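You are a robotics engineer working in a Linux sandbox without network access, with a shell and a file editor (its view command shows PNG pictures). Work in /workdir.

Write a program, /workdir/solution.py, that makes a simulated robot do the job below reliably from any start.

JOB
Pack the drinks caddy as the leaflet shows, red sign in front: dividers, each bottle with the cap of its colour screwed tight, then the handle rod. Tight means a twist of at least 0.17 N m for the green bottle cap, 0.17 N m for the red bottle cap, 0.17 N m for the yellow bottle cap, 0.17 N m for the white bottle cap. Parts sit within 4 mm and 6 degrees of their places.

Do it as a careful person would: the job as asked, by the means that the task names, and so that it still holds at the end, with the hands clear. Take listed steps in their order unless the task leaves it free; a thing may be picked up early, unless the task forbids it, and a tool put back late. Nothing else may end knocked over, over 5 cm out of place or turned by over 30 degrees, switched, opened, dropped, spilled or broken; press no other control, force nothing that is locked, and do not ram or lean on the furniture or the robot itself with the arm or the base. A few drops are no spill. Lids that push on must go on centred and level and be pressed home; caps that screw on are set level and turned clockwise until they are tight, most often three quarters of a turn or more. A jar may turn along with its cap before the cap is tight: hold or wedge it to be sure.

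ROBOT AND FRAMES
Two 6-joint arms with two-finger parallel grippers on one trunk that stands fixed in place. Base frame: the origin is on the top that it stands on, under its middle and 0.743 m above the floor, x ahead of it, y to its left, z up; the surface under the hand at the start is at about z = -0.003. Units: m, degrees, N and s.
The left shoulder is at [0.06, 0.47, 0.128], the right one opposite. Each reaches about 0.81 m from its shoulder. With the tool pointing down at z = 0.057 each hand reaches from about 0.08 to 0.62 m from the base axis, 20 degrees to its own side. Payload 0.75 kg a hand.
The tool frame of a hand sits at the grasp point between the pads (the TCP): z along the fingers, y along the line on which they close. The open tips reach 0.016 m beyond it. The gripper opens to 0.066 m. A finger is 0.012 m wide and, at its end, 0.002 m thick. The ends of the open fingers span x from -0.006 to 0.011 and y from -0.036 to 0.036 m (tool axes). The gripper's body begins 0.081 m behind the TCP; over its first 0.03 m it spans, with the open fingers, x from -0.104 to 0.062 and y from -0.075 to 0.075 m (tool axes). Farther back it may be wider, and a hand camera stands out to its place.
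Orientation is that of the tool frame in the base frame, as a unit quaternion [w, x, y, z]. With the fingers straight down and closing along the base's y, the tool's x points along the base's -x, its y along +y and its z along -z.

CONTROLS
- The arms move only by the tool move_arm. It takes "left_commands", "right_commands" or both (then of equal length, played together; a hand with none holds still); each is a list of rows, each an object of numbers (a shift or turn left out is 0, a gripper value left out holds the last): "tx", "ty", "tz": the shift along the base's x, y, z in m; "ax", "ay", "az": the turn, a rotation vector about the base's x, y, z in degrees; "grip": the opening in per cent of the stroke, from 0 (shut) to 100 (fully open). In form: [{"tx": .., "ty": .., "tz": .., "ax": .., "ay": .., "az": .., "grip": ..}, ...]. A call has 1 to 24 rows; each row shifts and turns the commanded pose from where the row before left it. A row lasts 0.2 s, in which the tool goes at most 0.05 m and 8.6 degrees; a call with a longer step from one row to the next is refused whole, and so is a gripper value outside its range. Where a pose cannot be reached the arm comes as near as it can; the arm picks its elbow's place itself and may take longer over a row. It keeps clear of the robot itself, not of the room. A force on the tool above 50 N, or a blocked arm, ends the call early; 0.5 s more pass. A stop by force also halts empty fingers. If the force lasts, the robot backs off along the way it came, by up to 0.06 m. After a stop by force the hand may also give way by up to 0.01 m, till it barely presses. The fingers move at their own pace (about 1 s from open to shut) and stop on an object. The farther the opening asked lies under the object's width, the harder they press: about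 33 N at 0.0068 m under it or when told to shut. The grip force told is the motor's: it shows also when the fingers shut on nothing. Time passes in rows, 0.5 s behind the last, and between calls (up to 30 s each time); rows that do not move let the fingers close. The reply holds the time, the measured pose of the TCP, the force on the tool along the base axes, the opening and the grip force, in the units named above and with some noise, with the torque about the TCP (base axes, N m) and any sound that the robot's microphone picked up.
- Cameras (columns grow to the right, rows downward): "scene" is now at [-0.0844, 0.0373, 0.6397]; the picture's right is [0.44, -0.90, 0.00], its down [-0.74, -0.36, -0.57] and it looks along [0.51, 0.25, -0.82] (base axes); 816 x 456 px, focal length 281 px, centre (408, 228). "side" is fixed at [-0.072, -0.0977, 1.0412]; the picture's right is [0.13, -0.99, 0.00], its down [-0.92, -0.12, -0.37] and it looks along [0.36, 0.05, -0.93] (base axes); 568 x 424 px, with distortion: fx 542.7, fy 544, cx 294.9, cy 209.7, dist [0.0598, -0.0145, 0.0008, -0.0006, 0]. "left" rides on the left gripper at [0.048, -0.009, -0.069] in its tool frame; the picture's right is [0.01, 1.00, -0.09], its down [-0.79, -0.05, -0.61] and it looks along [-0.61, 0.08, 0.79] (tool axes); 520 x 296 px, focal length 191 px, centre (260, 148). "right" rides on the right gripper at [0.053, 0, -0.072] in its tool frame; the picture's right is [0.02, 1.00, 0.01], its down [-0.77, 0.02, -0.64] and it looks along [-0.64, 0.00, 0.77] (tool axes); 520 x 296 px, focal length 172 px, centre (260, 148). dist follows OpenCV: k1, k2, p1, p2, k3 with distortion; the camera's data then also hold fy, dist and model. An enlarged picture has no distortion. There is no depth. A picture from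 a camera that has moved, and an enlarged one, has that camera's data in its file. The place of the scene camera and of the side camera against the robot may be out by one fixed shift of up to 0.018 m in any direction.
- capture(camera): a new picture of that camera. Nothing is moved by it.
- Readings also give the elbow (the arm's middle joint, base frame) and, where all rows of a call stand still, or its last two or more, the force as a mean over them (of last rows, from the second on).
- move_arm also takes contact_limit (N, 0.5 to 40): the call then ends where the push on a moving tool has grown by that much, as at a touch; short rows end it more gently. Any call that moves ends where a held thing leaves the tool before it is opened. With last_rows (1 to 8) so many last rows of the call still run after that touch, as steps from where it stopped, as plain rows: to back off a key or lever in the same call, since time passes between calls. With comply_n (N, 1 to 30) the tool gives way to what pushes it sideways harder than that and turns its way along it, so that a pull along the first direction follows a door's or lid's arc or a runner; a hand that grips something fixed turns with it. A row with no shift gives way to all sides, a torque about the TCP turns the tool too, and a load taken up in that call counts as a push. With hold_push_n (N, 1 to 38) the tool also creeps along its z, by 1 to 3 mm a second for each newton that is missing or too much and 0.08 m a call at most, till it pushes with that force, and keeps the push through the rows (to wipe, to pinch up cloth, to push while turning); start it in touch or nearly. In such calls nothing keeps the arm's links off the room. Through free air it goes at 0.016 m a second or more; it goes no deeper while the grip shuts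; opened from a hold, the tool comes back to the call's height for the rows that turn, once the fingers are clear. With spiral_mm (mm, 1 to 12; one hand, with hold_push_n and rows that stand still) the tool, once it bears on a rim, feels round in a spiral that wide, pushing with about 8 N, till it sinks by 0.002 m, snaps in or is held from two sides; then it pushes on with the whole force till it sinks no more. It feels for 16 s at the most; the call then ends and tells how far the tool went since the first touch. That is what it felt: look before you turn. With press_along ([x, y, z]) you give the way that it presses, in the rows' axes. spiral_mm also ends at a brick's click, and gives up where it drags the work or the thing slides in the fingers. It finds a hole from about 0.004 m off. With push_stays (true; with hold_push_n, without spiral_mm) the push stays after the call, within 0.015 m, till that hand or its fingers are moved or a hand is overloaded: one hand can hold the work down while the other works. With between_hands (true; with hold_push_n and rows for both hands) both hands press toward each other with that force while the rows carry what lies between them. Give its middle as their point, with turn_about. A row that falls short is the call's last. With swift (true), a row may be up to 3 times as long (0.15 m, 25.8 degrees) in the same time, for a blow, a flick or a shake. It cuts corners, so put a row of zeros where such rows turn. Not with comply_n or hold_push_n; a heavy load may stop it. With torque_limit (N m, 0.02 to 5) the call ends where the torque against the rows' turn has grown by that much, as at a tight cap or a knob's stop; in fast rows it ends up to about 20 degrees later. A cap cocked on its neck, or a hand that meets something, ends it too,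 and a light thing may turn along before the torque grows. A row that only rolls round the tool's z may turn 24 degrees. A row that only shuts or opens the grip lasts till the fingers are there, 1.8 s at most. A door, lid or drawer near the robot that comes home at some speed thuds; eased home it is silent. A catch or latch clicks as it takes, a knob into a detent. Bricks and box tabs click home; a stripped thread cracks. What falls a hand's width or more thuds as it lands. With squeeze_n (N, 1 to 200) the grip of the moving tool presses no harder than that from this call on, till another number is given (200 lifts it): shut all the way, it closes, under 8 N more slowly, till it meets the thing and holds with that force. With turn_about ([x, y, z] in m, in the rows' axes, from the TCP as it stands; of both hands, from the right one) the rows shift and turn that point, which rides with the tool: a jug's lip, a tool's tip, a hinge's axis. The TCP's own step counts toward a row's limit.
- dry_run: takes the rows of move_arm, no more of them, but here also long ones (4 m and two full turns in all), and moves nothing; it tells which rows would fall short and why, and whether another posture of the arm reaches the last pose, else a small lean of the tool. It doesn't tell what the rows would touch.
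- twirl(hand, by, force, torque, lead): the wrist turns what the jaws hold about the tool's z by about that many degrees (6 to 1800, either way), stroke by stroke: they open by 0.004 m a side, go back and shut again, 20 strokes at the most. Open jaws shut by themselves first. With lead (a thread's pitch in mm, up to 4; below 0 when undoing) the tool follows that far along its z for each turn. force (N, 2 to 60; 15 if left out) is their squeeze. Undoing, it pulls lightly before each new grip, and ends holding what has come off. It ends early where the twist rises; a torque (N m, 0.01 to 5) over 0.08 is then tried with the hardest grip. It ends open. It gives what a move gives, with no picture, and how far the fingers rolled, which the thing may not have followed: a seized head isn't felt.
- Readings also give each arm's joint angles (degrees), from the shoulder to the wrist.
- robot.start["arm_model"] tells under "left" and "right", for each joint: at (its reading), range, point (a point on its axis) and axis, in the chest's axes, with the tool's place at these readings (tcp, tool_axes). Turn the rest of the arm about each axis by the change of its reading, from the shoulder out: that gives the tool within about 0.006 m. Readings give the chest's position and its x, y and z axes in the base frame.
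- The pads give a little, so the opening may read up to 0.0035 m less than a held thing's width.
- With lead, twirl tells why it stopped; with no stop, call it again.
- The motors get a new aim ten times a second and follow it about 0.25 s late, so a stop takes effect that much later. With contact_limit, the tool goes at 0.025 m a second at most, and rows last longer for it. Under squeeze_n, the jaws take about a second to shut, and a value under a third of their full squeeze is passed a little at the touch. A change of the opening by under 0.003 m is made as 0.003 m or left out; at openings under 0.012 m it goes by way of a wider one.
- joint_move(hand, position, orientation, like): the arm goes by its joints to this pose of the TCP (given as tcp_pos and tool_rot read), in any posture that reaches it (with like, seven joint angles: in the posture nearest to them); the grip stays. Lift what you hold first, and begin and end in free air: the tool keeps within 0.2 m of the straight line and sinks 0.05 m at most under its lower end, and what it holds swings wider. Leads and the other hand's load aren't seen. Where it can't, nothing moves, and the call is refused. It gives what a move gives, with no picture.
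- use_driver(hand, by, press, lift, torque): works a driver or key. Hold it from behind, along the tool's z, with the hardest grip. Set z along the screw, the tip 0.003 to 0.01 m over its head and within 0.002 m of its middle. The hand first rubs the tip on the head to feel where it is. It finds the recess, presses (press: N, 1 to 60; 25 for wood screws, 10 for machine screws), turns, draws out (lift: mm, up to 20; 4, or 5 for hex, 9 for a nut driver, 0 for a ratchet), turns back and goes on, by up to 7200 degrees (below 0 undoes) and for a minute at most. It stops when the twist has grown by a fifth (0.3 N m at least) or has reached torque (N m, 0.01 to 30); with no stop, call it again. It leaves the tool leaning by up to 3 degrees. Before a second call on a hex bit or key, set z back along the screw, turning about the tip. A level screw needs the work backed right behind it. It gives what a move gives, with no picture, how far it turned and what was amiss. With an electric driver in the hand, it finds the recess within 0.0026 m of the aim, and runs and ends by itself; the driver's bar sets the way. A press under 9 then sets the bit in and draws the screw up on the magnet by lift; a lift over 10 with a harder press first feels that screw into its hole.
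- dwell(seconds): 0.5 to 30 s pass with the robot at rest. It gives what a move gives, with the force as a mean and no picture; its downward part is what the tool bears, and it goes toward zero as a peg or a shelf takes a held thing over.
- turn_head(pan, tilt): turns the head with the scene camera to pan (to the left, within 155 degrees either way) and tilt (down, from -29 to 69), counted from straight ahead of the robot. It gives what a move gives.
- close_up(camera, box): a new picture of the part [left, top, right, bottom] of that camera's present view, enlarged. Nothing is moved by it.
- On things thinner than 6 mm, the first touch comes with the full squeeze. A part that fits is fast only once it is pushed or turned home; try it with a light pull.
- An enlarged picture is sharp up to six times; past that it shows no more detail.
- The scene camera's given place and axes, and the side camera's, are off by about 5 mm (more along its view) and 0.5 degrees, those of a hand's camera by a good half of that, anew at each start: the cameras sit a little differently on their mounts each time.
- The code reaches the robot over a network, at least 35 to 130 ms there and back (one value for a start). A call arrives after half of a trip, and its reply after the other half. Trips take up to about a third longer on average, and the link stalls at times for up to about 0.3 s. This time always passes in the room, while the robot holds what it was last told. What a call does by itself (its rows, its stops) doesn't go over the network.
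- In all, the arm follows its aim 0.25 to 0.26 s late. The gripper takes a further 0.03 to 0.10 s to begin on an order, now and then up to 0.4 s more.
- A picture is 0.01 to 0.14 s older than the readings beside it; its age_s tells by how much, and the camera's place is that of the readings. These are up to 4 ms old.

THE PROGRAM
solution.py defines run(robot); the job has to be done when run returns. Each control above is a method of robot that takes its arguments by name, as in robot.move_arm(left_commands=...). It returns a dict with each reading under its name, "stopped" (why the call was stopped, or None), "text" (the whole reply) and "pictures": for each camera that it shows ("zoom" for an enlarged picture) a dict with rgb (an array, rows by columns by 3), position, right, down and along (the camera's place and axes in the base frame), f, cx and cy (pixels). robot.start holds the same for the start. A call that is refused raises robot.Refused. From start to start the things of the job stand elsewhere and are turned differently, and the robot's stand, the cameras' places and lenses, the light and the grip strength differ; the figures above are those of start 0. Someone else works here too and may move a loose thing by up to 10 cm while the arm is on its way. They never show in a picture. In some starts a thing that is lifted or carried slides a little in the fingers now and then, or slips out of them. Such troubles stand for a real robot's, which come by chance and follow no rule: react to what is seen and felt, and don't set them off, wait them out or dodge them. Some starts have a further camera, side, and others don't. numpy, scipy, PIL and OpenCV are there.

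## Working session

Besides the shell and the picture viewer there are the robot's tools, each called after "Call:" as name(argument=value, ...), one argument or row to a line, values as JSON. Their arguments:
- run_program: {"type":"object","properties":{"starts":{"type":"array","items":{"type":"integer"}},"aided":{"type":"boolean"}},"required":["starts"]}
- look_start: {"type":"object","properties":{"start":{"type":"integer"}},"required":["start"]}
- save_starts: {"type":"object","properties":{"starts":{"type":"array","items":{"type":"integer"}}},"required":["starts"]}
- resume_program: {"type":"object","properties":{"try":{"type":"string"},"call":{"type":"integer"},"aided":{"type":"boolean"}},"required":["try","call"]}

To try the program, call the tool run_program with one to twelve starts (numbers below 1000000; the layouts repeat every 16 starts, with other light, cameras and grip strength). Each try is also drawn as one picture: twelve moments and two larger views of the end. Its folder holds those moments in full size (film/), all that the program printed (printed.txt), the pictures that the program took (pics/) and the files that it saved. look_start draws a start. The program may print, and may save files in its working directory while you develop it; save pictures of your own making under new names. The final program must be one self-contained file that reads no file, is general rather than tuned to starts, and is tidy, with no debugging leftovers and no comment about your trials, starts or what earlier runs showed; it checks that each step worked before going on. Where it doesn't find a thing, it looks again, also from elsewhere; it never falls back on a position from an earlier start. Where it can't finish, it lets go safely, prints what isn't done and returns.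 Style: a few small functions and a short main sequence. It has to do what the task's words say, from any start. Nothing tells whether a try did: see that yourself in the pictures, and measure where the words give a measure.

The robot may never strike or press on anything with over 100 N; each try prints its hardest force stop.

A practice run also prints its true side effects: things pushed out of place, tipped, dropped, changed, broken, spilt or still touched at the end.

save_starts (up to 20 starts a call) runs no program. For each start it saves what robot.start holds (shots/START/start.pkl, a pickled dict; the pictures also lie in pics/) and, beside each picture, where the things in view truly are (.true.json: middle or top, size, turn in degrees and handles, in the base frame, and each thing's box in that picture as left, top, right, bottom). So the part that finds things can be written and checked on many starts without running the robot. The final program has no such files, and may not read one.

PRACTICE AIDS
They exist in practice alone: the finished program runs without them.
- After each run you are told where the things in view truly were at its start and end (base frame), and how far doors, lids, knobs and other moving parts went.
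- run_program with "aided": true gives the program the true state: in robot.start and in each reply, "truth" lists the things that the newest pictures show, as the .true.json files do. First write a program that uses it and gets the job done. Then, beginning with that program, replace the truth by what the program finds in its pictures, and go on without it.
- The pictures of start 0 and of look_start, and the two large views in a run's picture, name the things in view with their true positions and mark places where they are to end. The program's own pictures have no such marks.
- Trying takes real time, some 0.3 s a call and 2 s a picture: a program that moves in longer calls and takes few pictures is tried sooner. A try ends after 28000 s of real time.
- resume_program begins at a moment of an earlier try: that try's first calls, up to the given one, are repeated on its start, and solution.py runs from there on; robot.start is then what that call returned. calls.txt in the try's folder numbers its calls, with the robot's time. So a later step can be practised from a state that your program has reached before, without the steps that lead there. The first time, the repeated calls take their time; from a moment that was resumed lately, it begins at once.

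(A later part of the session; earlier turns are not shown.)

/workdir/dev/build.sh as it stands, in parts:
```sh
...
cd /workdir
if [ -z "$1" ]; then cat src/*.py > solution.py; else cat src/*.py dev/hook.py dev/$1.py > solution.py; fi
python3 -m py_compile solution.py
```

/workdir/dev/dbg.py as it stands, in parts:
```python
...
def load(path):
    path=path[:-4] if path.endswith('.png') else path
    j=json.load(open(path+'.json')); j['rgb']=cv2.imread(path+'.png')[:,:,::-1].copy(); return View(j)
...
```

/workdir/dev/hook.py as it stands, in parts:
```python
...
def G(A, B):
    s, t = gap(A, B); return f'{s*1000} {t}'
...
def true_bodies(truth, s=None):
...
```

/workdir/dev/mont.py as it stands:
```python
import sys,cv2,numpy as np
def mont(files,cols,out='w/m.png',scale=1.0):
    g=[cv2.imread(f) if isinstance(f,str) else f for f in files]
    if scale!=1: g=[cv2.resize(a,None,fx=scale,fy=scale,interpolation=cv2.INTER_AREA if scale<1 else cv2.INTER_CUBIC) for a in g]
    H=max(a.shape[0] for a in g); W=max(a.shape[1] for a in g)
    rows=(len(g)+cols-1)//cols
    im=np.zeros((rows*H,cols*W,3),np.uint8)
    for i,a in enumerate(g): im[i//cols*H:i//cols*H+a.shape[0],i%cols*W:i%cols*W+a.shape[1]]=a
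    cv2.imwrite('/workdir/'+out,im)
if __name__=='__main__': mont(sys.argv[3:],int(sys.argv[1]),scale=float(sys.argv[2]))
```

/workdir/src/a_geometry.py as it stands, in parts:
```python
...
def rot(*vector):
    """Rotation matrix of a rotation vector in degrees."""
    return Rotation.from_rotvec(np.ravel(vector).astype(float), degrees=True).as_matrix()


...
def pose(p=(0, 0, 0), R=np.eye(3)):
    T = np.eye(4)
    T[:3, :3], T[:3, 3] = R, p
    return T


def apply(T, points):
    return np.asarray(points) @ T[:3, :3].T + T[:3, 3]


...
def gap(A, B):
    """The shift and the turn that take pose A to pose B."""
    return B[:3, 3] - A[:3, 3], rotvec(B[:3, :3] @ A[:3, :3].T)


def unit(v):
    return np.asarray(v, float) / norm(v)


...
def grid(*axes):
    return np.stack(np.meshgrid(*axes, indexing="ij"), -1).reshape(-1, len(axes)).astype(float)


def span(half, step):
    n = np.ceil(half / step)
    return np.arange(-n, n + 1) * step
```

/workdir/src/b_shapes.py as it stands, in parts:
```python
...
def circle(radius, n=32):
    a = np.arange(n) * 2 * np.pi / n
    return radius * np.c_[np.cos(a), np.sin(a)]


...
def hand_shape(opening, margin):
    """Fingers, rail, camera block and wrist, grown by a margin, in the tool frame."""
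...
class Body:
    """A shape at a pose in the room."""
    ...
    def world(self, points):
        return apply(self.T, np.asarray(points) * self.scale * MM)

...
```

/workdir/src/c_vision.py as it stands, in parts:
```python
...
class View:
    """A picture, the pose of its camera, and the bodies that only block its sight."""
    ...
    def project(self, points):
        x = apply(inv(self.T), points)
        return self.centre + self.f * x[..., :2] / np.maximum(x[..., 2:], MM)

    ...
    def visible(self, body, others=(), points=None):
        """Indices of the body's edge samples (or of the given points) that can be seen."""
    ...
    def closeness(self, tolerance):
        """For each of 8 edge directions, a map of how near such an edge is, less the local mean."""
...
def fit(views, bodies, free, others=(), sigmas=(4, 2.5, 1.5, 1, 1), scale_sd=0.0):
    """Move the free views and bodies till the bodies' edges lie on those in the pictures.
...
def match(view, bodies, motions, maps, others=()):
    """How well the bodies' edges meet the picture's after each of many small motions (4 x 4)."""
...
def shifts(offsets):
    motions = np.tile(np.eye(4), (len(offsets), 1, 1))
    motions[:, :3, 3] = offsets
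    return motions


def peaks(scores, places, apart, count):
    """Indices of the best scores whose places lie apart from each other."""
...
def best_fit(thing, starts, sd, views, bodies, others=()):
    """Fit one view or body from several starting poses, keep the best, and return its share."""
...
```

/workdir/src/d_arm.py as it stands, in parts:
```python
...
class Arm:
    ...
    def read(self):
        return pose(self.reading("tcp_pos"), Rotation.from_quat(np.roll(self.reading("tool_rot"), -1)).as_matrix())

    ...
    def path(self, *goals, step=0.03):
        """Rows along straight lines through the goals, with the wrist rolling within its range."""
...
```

View /workdir/w/m.png

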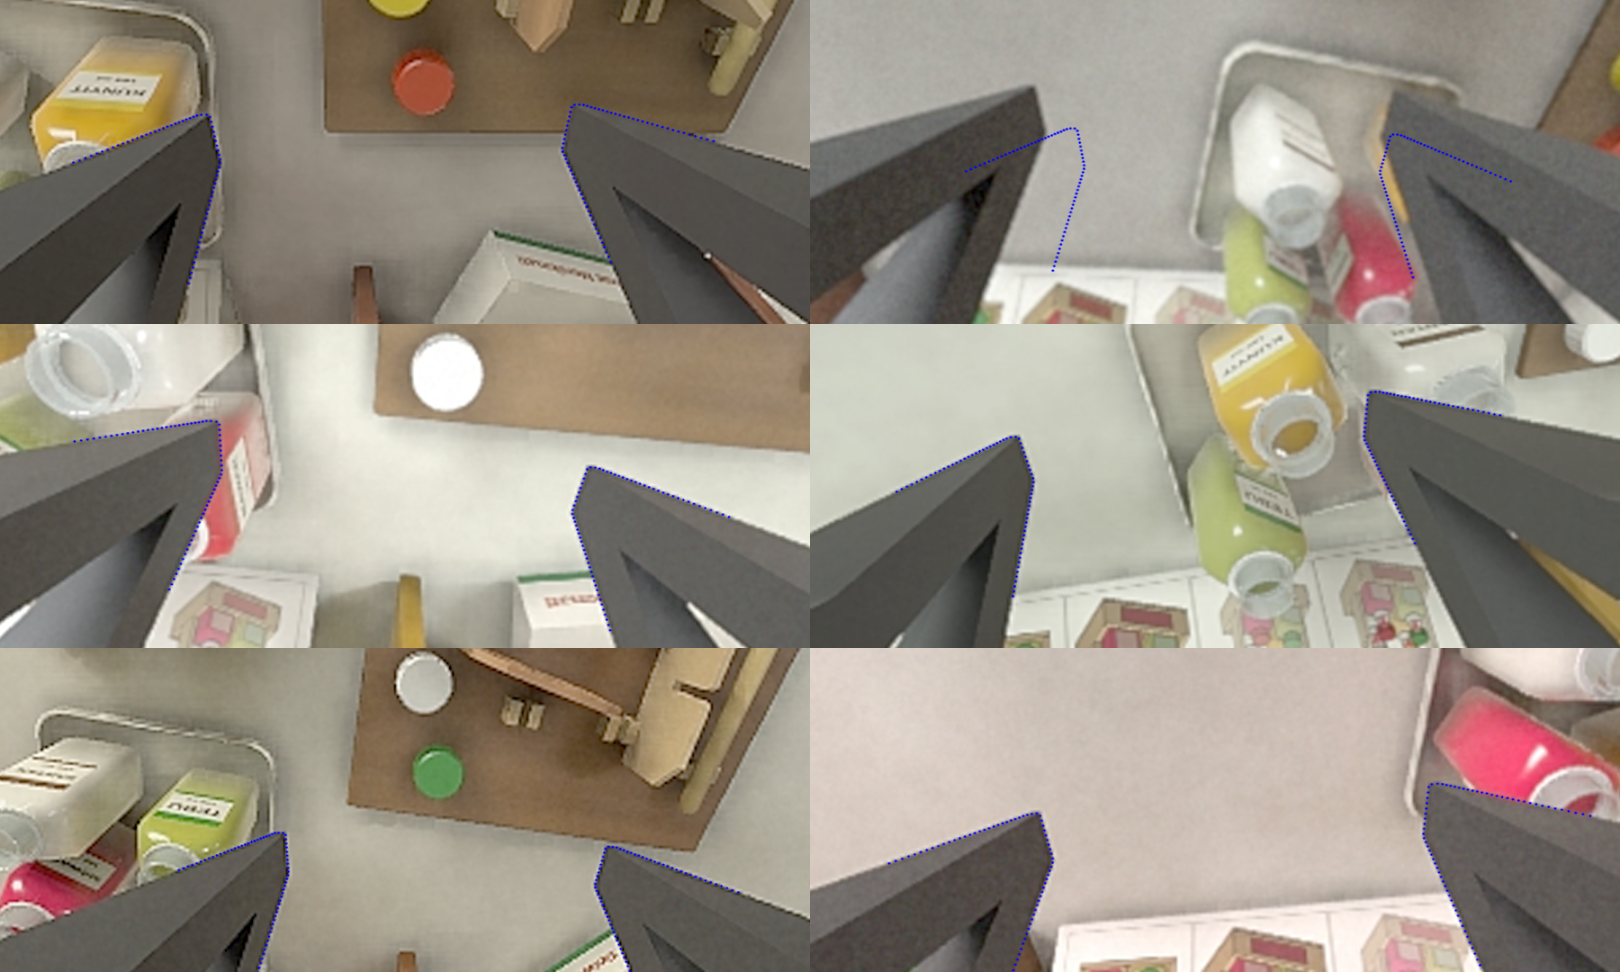

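```bash
cd /workdir && python3 dev/mont.py 2 0.9 runs/010_start27/pics/005_scene.png runs/010_start27/pics/006_zoom.png runs/010_start26/pics/005_scene.png runs/010_start26/pics/006_zoom.png runs/010_start31/pics/006_zoom.png runs/010_start31/pics/007_zoom.png
```

```text
(no output)
```

View /workdir/w/m.png

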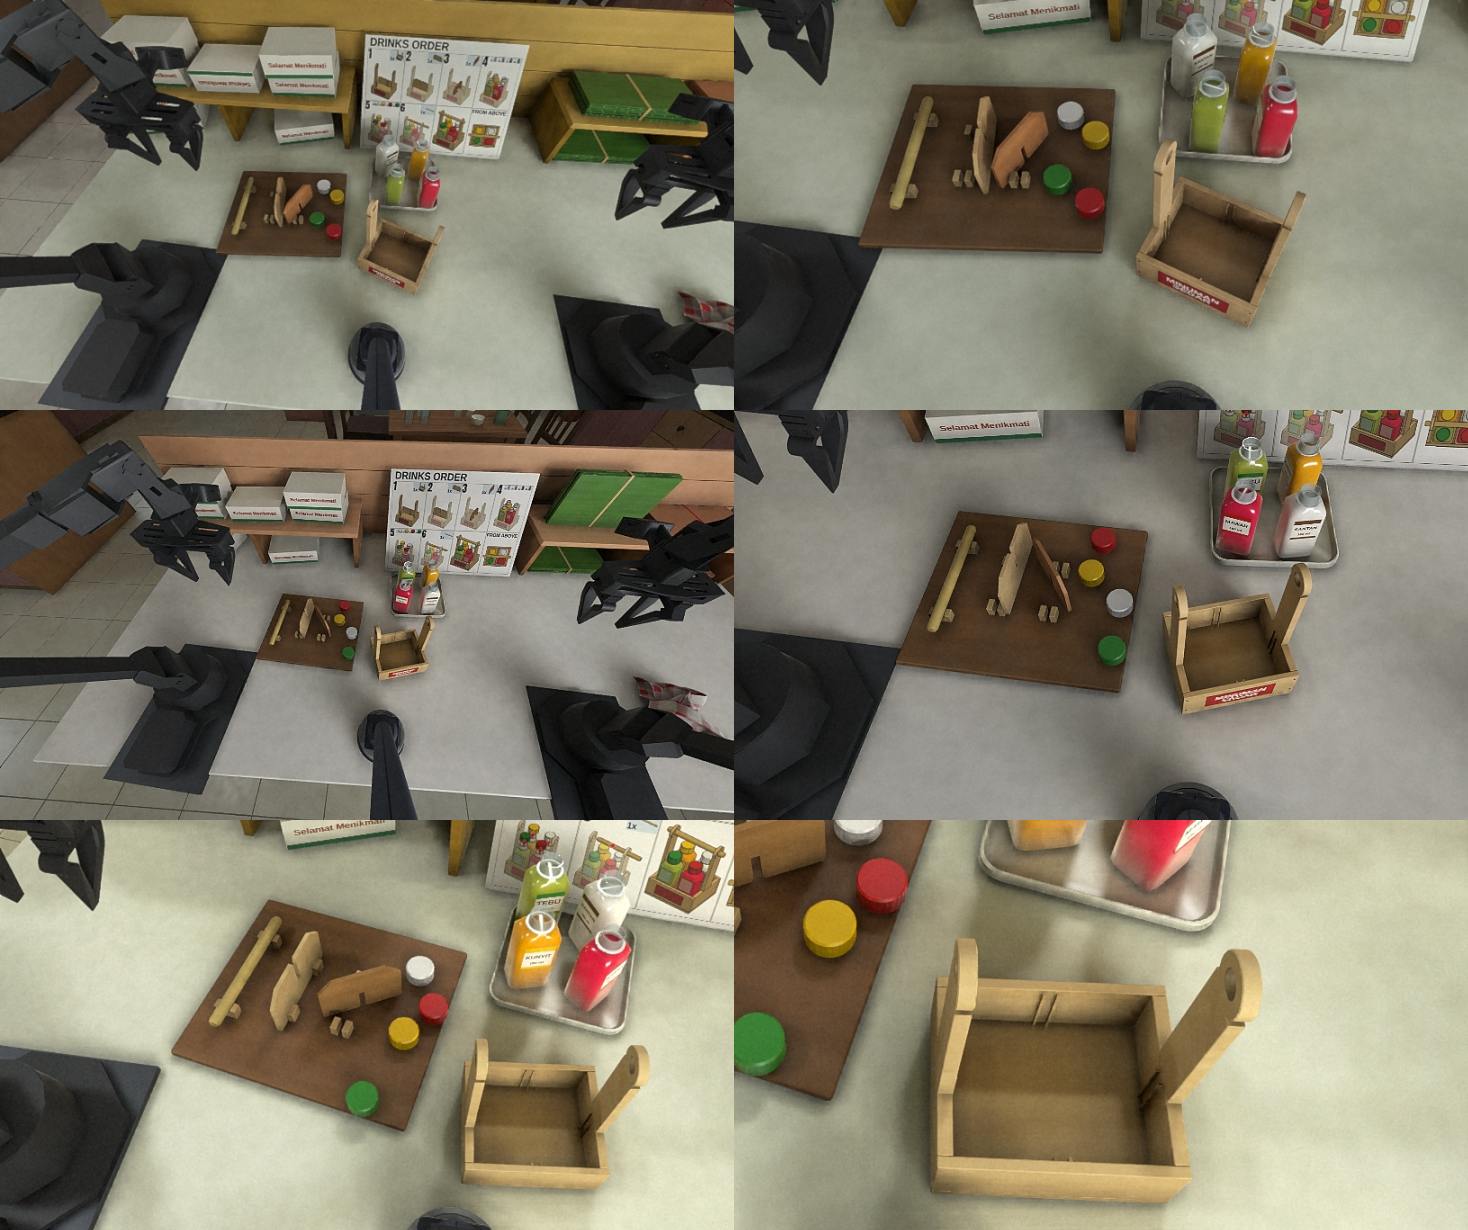

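```bash
cd /workdir && cat > dev/lib.py <<'E'
import glob,pickle,sys,os
src=''.join(open(f).read() for f in sorted(glob.glob('/workdir/src/*.py')))+open('/workdir/dev/hook.py').read()
exec(compile(src,'solution','exec'))
def overlay(view,bodies,others=(),k=1.0,tag=''):
    im = cv2.resize(view.rgb[:, :, ::-1].copy(), None, fx=k, fy=k, interpolation=cv2.INTER_CUBIC)
    for n, b in enumerate(bodies):
        for p in view.project(b.world(b.shape.points[view.visible(b, [*bodies, *others])])):
            cv2.circle(im, tuple(np.int32(((p + 0.5) * k - 0.5) * 16)), 10, [(255, 0, 0), (0, 255, 0), (255, 0, 255), (255, 255, 0)][n % 4], -1, cv2.LINE_AA, 4)
    cv2.putText(im, tag, (5, 18), 0, 0.6, (0, 255, 255), 2)
    return im
sys.path.insert(0,'/workdir/dev')
from mont import mont
E
cat > dev/t5.py <<'E'
from lib import *
def turns_about(point, vectors):
    R=Rotation.from_rotvec(vectors,degrees=True).as_matrix(); M=shifts(point-R@point); M[:,:3,:3]=R; return M
def register2(view,bodies,sd):
    start=view.T; step=np.degrees(3.5/view.f)
    vec=grid(span(2.5*sd[1]+2,step),span(2.5*sd[1]+2,step),span(2.5*sd[1],2))
    M=turns_about(start[:3,3],vec@start[:3,:3].T)
    sc=match(view,bodies,M,view.closeness(3.5))
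    starts=[inv(M[k])@start for k in peaks(sc,vec,2.5,3)]
    return best_fit(view,starts,[sd[0]]*3+[sd[1]]*3,[view],bodies)
for s in map(int,sys.argv[1:]):
    D=pickle.load(open(f'/workdir/runs/010_start{s}/looks.pkl','rb')); B=true_bodies(D['truth']); out=[]
    if s==26: B.pop('caddy')
    t0=time.time()
    for l in D['looks']:
        v=View(l['pic']); v.T=l['read']@l['mount']; v.blockers=[Body('h',hand_shape(66,2),l['read'])]
        bs=[b for b in B.values() if len(v.visible(b,B.values()))>15]
        if len(bs)<2: continue
        v.blockers=[]; hb=Body('h',hand_shape(66,2),l['read']); v.blockers=[hb]
        sh=register2(v,bs,(7,3)); hb.T=v.T@inv(l['mount'])
        sh=fit([v],bs,{v:[5]*3+[2]*3},sigmas=(2,1.5,1,1)); sh=np.mean(list(sh.values()))
        T=v.T@inv(l['mount']); out.append((l['arm'],l['read'],T,l['joints'],sh,len(bs)))
        if s==24: print(l['arm'],len(bs),round(sh,2),l['read'][:3,3],G(l['read'],T))
    print(s,time.time()-t0)
    pickle.dump((out,D['model'],D['chest']),open(f'/workdir/w/err{s}.pkl','wb'))
E
cd dev; export OMP_NUM_THREADS=1 OPENBLAS_NUM_THREADS=1; (python3 t5.py 24 25 26 28 & python3 t5.py 29 30 31; wait)
```

```text
29 21.68135690689087
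30 22.835155963897705
31 30.400923013687134
left 4 0.54 [0.16 0.3  0.15] [-7.66 -0.53  1.58] [-1.53  3.23  8.73]
left 8 0.5 [0.16 0.21 0.14] [-6.42  5.48 -2.12] [-0.72  2.41  8.24]
left 7 0.47 [0.2  0.2  0.14] [-5.36  2.61  0.98] [-1.45  3.37  8.77]
left 11 0.61 [0.3  0.36 0.14] [-1.94 -2.99  1.11] [-3.41  2.69  9.3 ]
left 10 0.6 [0.42 0.3  0.14] [-2.89  0.53  0.03] [-3.61  2.61  9.13]
left 8 0.59 [0.4  0.2  0.14] [-3.09  2.52  1.09] [-3.24  3.09  8.82]
left 9 0.62 [0.3  0.2  0.14] [-2.82  1.37  1.25] [-2.47  3.54  8.86]
left 8 0.48 [0.2  0.2  0.14] [-5.2   2.13  2.45] [-1.47  3.78  9.  ]
left 7 0.61 [0.2  0.15 0.14] [-5.11  3.44  2.27] [-1.31  3.94  9.04]
left 7 0.64 [0.2  0.14 0.23] [-5.56  2.71  1.86] [-1.16  3.9   7.88]
left 3 0.58 [0.2  0.06 0.26] [-4.69  4.38  2.87] [-0.75  3.86  7.39]
left 11 0.58 [0.15 0.06 0.24] [-3.56  4.38  2.72] [-0.62  3.78  7.44]
left 8 0.61 [0.12 0.15 0.2 ] [-5.13  1.48  3.99] [-0.31  3.94  8.24]
left 6 0.45 [0.2  0.15 0.2 ] [-3.64  2.58  4.02] [-1.78  6.27  7.82]
left 6 0.51 [0.3  0.15 0.2 ] [-1.69  0.46  6.75] [-1.8   5.52  7.68]
left 8 0.62 [0.3 0.1 0.2] [-4.02  2.61  2.26] [-1.99  3.64  8.07]
right 9 0.52 [ 0.2  -0.3   0.15] [0.21 2.7  1.09] [ 0.56 -0.93  4.72]
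right 5 0.58 [ 0.2  -0.22  0.14] [-1.14  3.33  0.34] [ 0.78 -1.13  4.68]
right 8 0.6 [ 0.3  -0.26  0.15] [-1.56  2.76 -0.39] [ 0.46 -1.3   4.76]
right 11 0.58 [ 0.4  -0.26  0.17] [-1.12  1.08  0.14] [ 0.17 -1.36  4.41]
right 11 0.61 [ 0.4  -0.26  0.24] [-0.28  1.56  0.03] [ 0.28 -1.5   4.55]
right 10 0.57 [ 0.3  -0.15  0.26] [-0.52  4.26  0.09] [ 0.6  -1.09  4.71]
right 11 0.61 [ 0.2  -0.15  0.25] [-0.72  4.71  0.5 ] [ 0.86 -0.84  4.48]
right 12 0.57 [ 0.2  -0.06  0.25] [-2.88  3.3  -0.25] [ 1.05 -0.75  4.59]
right 9 0.51 [ 0.15 -0.05  0.25] [-2.03  5.29  0.73] [ 1.07 -0.34  4.95]
right 12 0.63 [ 0.3  -0.1   0.25] [-4.01  4.61  3.15] [-0.84 -2.44  4.02]
right 10 0.61 [ 0.42 -0.1   0.2 ] [-3.6   1.97  3.49] [-1.01 -3.    3.98]
right 12 0.54 [ 0.36 -0.2   0.2 ] [-0.08  2.19 -0.37] [ 0.96 -3.02  3.42]
right 12 0.56 [ 0.25 -0.22  0.16] [1.76 1.5  0.6 ] [ 0.24 -3.53  3.55]
right 11 0.45 [ 0.11 -0.2   0.2 ] [-2.29  4.47  0.89] [ 1.11 -0.37  4.75]
24 21.250839948654175
25 23.078943729400635
26 17.897140502929688
28 27.876696825027466
```

```bash
cd /workdir/dev && cat > t6.py <<'E'
from lib import *
def twists(model,chest,q):
    P=np.array(model['point'])+chest; A=np.array(model['axis'],float); M=np.eye(4); out=[]
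    for k in range(7):
        if k==2: continue
        a=unit(A[k]); out.append((apply(M,P[k]),M[:3,:3]@a))
        R=rot(a*(q[k]-model['at'][k])); M=M@pose(P[k]-R@P[k],R)
    return out
def cols(kind,read,tw):
    p=read[:3,3]; R=read[:3,:3]; Z=np.zeros((3,3)); I=np.eye(3); C=[]
    if 'J' in kind: C.append(np.array([np.r_[np.radians(np.cross(a,p-c))*1000,a] for c,a in tw]).T)
    if 'j' in kind: C.append(np.array([np.r_[0,0,0,a] for c,a in tw]).T)
    if 'b' in kind: C.append(np.r_[I,Z])
    if 'B' in kind: C.append(np.r_[Z,I])
    if 't' in kind: C.append(np.r_[R,Z])
    if 'T' in kind: C.append(np.r_[Z,R])
    if 'W' in kind: C.append(np.array([np.r_[np.radians(np.cross(a,p-(0.25,0,0.1)))*1000,a] for a in I]).T)
    return np.hstack(C)
np.set_printoptions(precision=1)
kinds=['bB','bBT','J','Jb','Jt','JT','JtT','JbW','JbB','JbWtT']
print(kinds)
for s in (24,25,26,28,29,30,31):
    out,model,chest=pickle.load(open(f'/workdir/w/err{s}.pkl','rb'))
    for arm in ('left','right'):
        o=[x for x in out if x[0]==arm and x[4]>0.45]; line=''
        for kind in kinds:
            A=np.array([cols(kind,x[1],twists(model[arm],np.array(chest),x[3])) for x in o]); y=np.array([np.r_[gap(x[1],x[2])[0]*1000,gap(x[1],x[2])[1]] for x in o])
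            w=np.ones(len(o)); W=np.array([1,1,1,3,3,3.])
            for it in range(5):
                AA=(A*W[:,None]*w[:,None,None]).reshape(-1,A.shape[2]); th=np.linalg.solve(AA.T@AA+0.01*np.eye(A.shape[2]),AA.T@(y*W*w[:,None]).ravel()); r=y-A@th; e=norm(r*W,axis=1); w=1/np.sqrt(1+(e/(2*np.median(e)))**2)
            line+=f' {np.median(norm(r[:,:3],axis=1)):.1f}/{np.median(norm(r[:,3:],axis=1)):.2f}'
            if kind in('J','Jt'): line+=''; 
            if kind=='JtT': keep=th
        print(s,arm[0],len(o),line,keep)
E
python3 t6.py
```

```text
['bB', 'bBT', 'J', 'Jb', 'Jt', 'JT', 'JtT', 'JbW', 'JbB', 'JbWtT']
24 l 16  2.2/1.38 2.1/1.05 1.7/0.47 1.1/0.39 1.7/0.47 1.5/0.24 1.5/0.23 0.9/0.22 1.2/0.27 0.9/0.22 [-1.6 -0.3  0.   3.9  1.   2.   0.6  0.1 -0.5  0.2 -0.5 -4.3]
24 r 14  1.8/0.63 1.8/0.47 2.0/0.27 1.1/0.21 1.5/0.26 1.9/0.22 1.5/0.20 1.1/0.16 1.3/0.19 1.1/0.19 [ 0.3 -0.3  0.5 -0.3 -1.6 -2.1  0.5  2.  -1.4  0.2  0.3 -2.2]
25 l 16  1.3/0.39 1.3/0.36 1.3/0.28 1.2/0.28 1.2/0.28 1.3/0.28 1.2/0.28 1.2/0.28 1.2/0.27 1.1/0.27 [ 0.3  0.4 -0.3 -1.3  0.5 -0.1 -0.1  0.3  0.1  0.1  0.1  0.2]
25 r 13  1.2/0.37 1.2/0.36 0.8/0.20 0.7/0.20 0.7/0.20 0.8/0.19 0.7/0.20 0.8/0.19 0.7/0.20 0.5/0.18 [-0.4  0.2 -0.4  0.9  0.7 -0.3  0.1  0.5 -0.5 -0.1  0.   0.1]
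26 l 15  2.0/0.63 2.0/0.60 1.8/0.44 1.0/0.45 1.9/0.44 1.9/0.32 1.8/0.29 1.0/0.45 1.0/0.43 1.0/0.25 [-0.4  0.5 -1.1 -0.1  2.4 -0.6 -0.3  1.3  1.9  0.4  0.  -0.1]
26 r 10  3.3/1.13 3.4/0.73 3.0/0.63 1.3/0.58 2.1/0.56 3.0/0.34 2.0/0.34 1.2/0.45 1.3/0.42 1.1/0.33 [-0.7 -0.3 -0.1  2.6 -0.3 -1.1  2.4  2.4  2.2  0.8  0.  -0.7]
28 l 15  1.2/0.51 1.2/0.45 1.1/0.40 0.8/0.37 1.2/0.38 1.1/0.33 1.2/0.32 1.0/0.31 0.8/0.30 0.6/0.26 [ 0.2  0.1 -0.3 -0.9  0.4  1.9 -0.2  0.6  0.2  0.3 -0.   0.6]
28 r 14  2.2/0.56 2.2/0.50 2.3/0.29 1.1/0.24 1.7/0.30 2.4/0.35 1.7/0.33 1.1/0.24 1.1/0.25 1.0/0.24 [ 0.6 -0.1  0.5 -0.1 -1.9  0.8 -0.9  2.6 -2.   0.2 -0.1 -0.5]
29 l 16  1.3/0.56 1.3/0.30 1.1/0.30 1.1/0.30 1.0/0.30 1.2/0.24 1.1/0.23 1.1/0.23 1.1/0.26 0.9/0.20 [ 0.2  0.3 -0.2 -1.2  0.4 -2.4  0.1  0.3  0.4 -0.1 -0.3  2.6]
29 r 13  2.7/1.49 2.7/1.54 1.4/0.22 0.6/0.22 1.1/0.23 1.3/0.20 1.0/0.21 0.6/0.20 0.6/0.19 0.5/0.22 [-1.8 -0.3  0.   4.5  0.8  0.2  1.1 -0.9 -1.3 -0.  -0.2 -0. ]
30 l 14  3.2/1.12 3.2/1.10 2.5/0.54 0.9/0.52 2.0/0.53 2.2/0.32 1.9/0.29 0.9/0.33 0.9/0.26 0.9/0.21 [ 1.   1.  -0.7 -4.4  1.2 -0.2 -2.   1.4 -1.2  0.2  0.6  1.2]
30 r 14  3.3/1.36 3.4/1.11 1.7/0.37 1.5/0.41 1.9/0.38 1.9/0.21 2.0/0.23 0.9/0.22 1.3/0.23 0.8/0.24 [-1.  -0.7  0.7  3.2 -2.  -3.   0.9  2.2 -0.9 -0.  -0.7  0.1]
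31 l 16  1.6/0.45 1.5/0.38 1.1/0.31 1.2/0.30 1.2/0.31 1.0/0.15 1.2/0.14 0.7/0.12 0.8/0.13 0.6/0.12 [-0.6 -0.3  0.   1.9 -0.1 -1.1  0.4  0.2 -0.4  0.4 -0.1  0.6]
31 r 14  2.1/0.82 2.1/0.66 1.3/0.26 1.0/0.24 0.9/0.25 1.1/0.22 0.9/0.20 0.8/0.22 1.1/0.22 0.7/0.19 [-0.9  0.   0.1  2.1  0.3  1.1  1.3 -0.6 -0.9  0.1 -0.2 -0.1]
```

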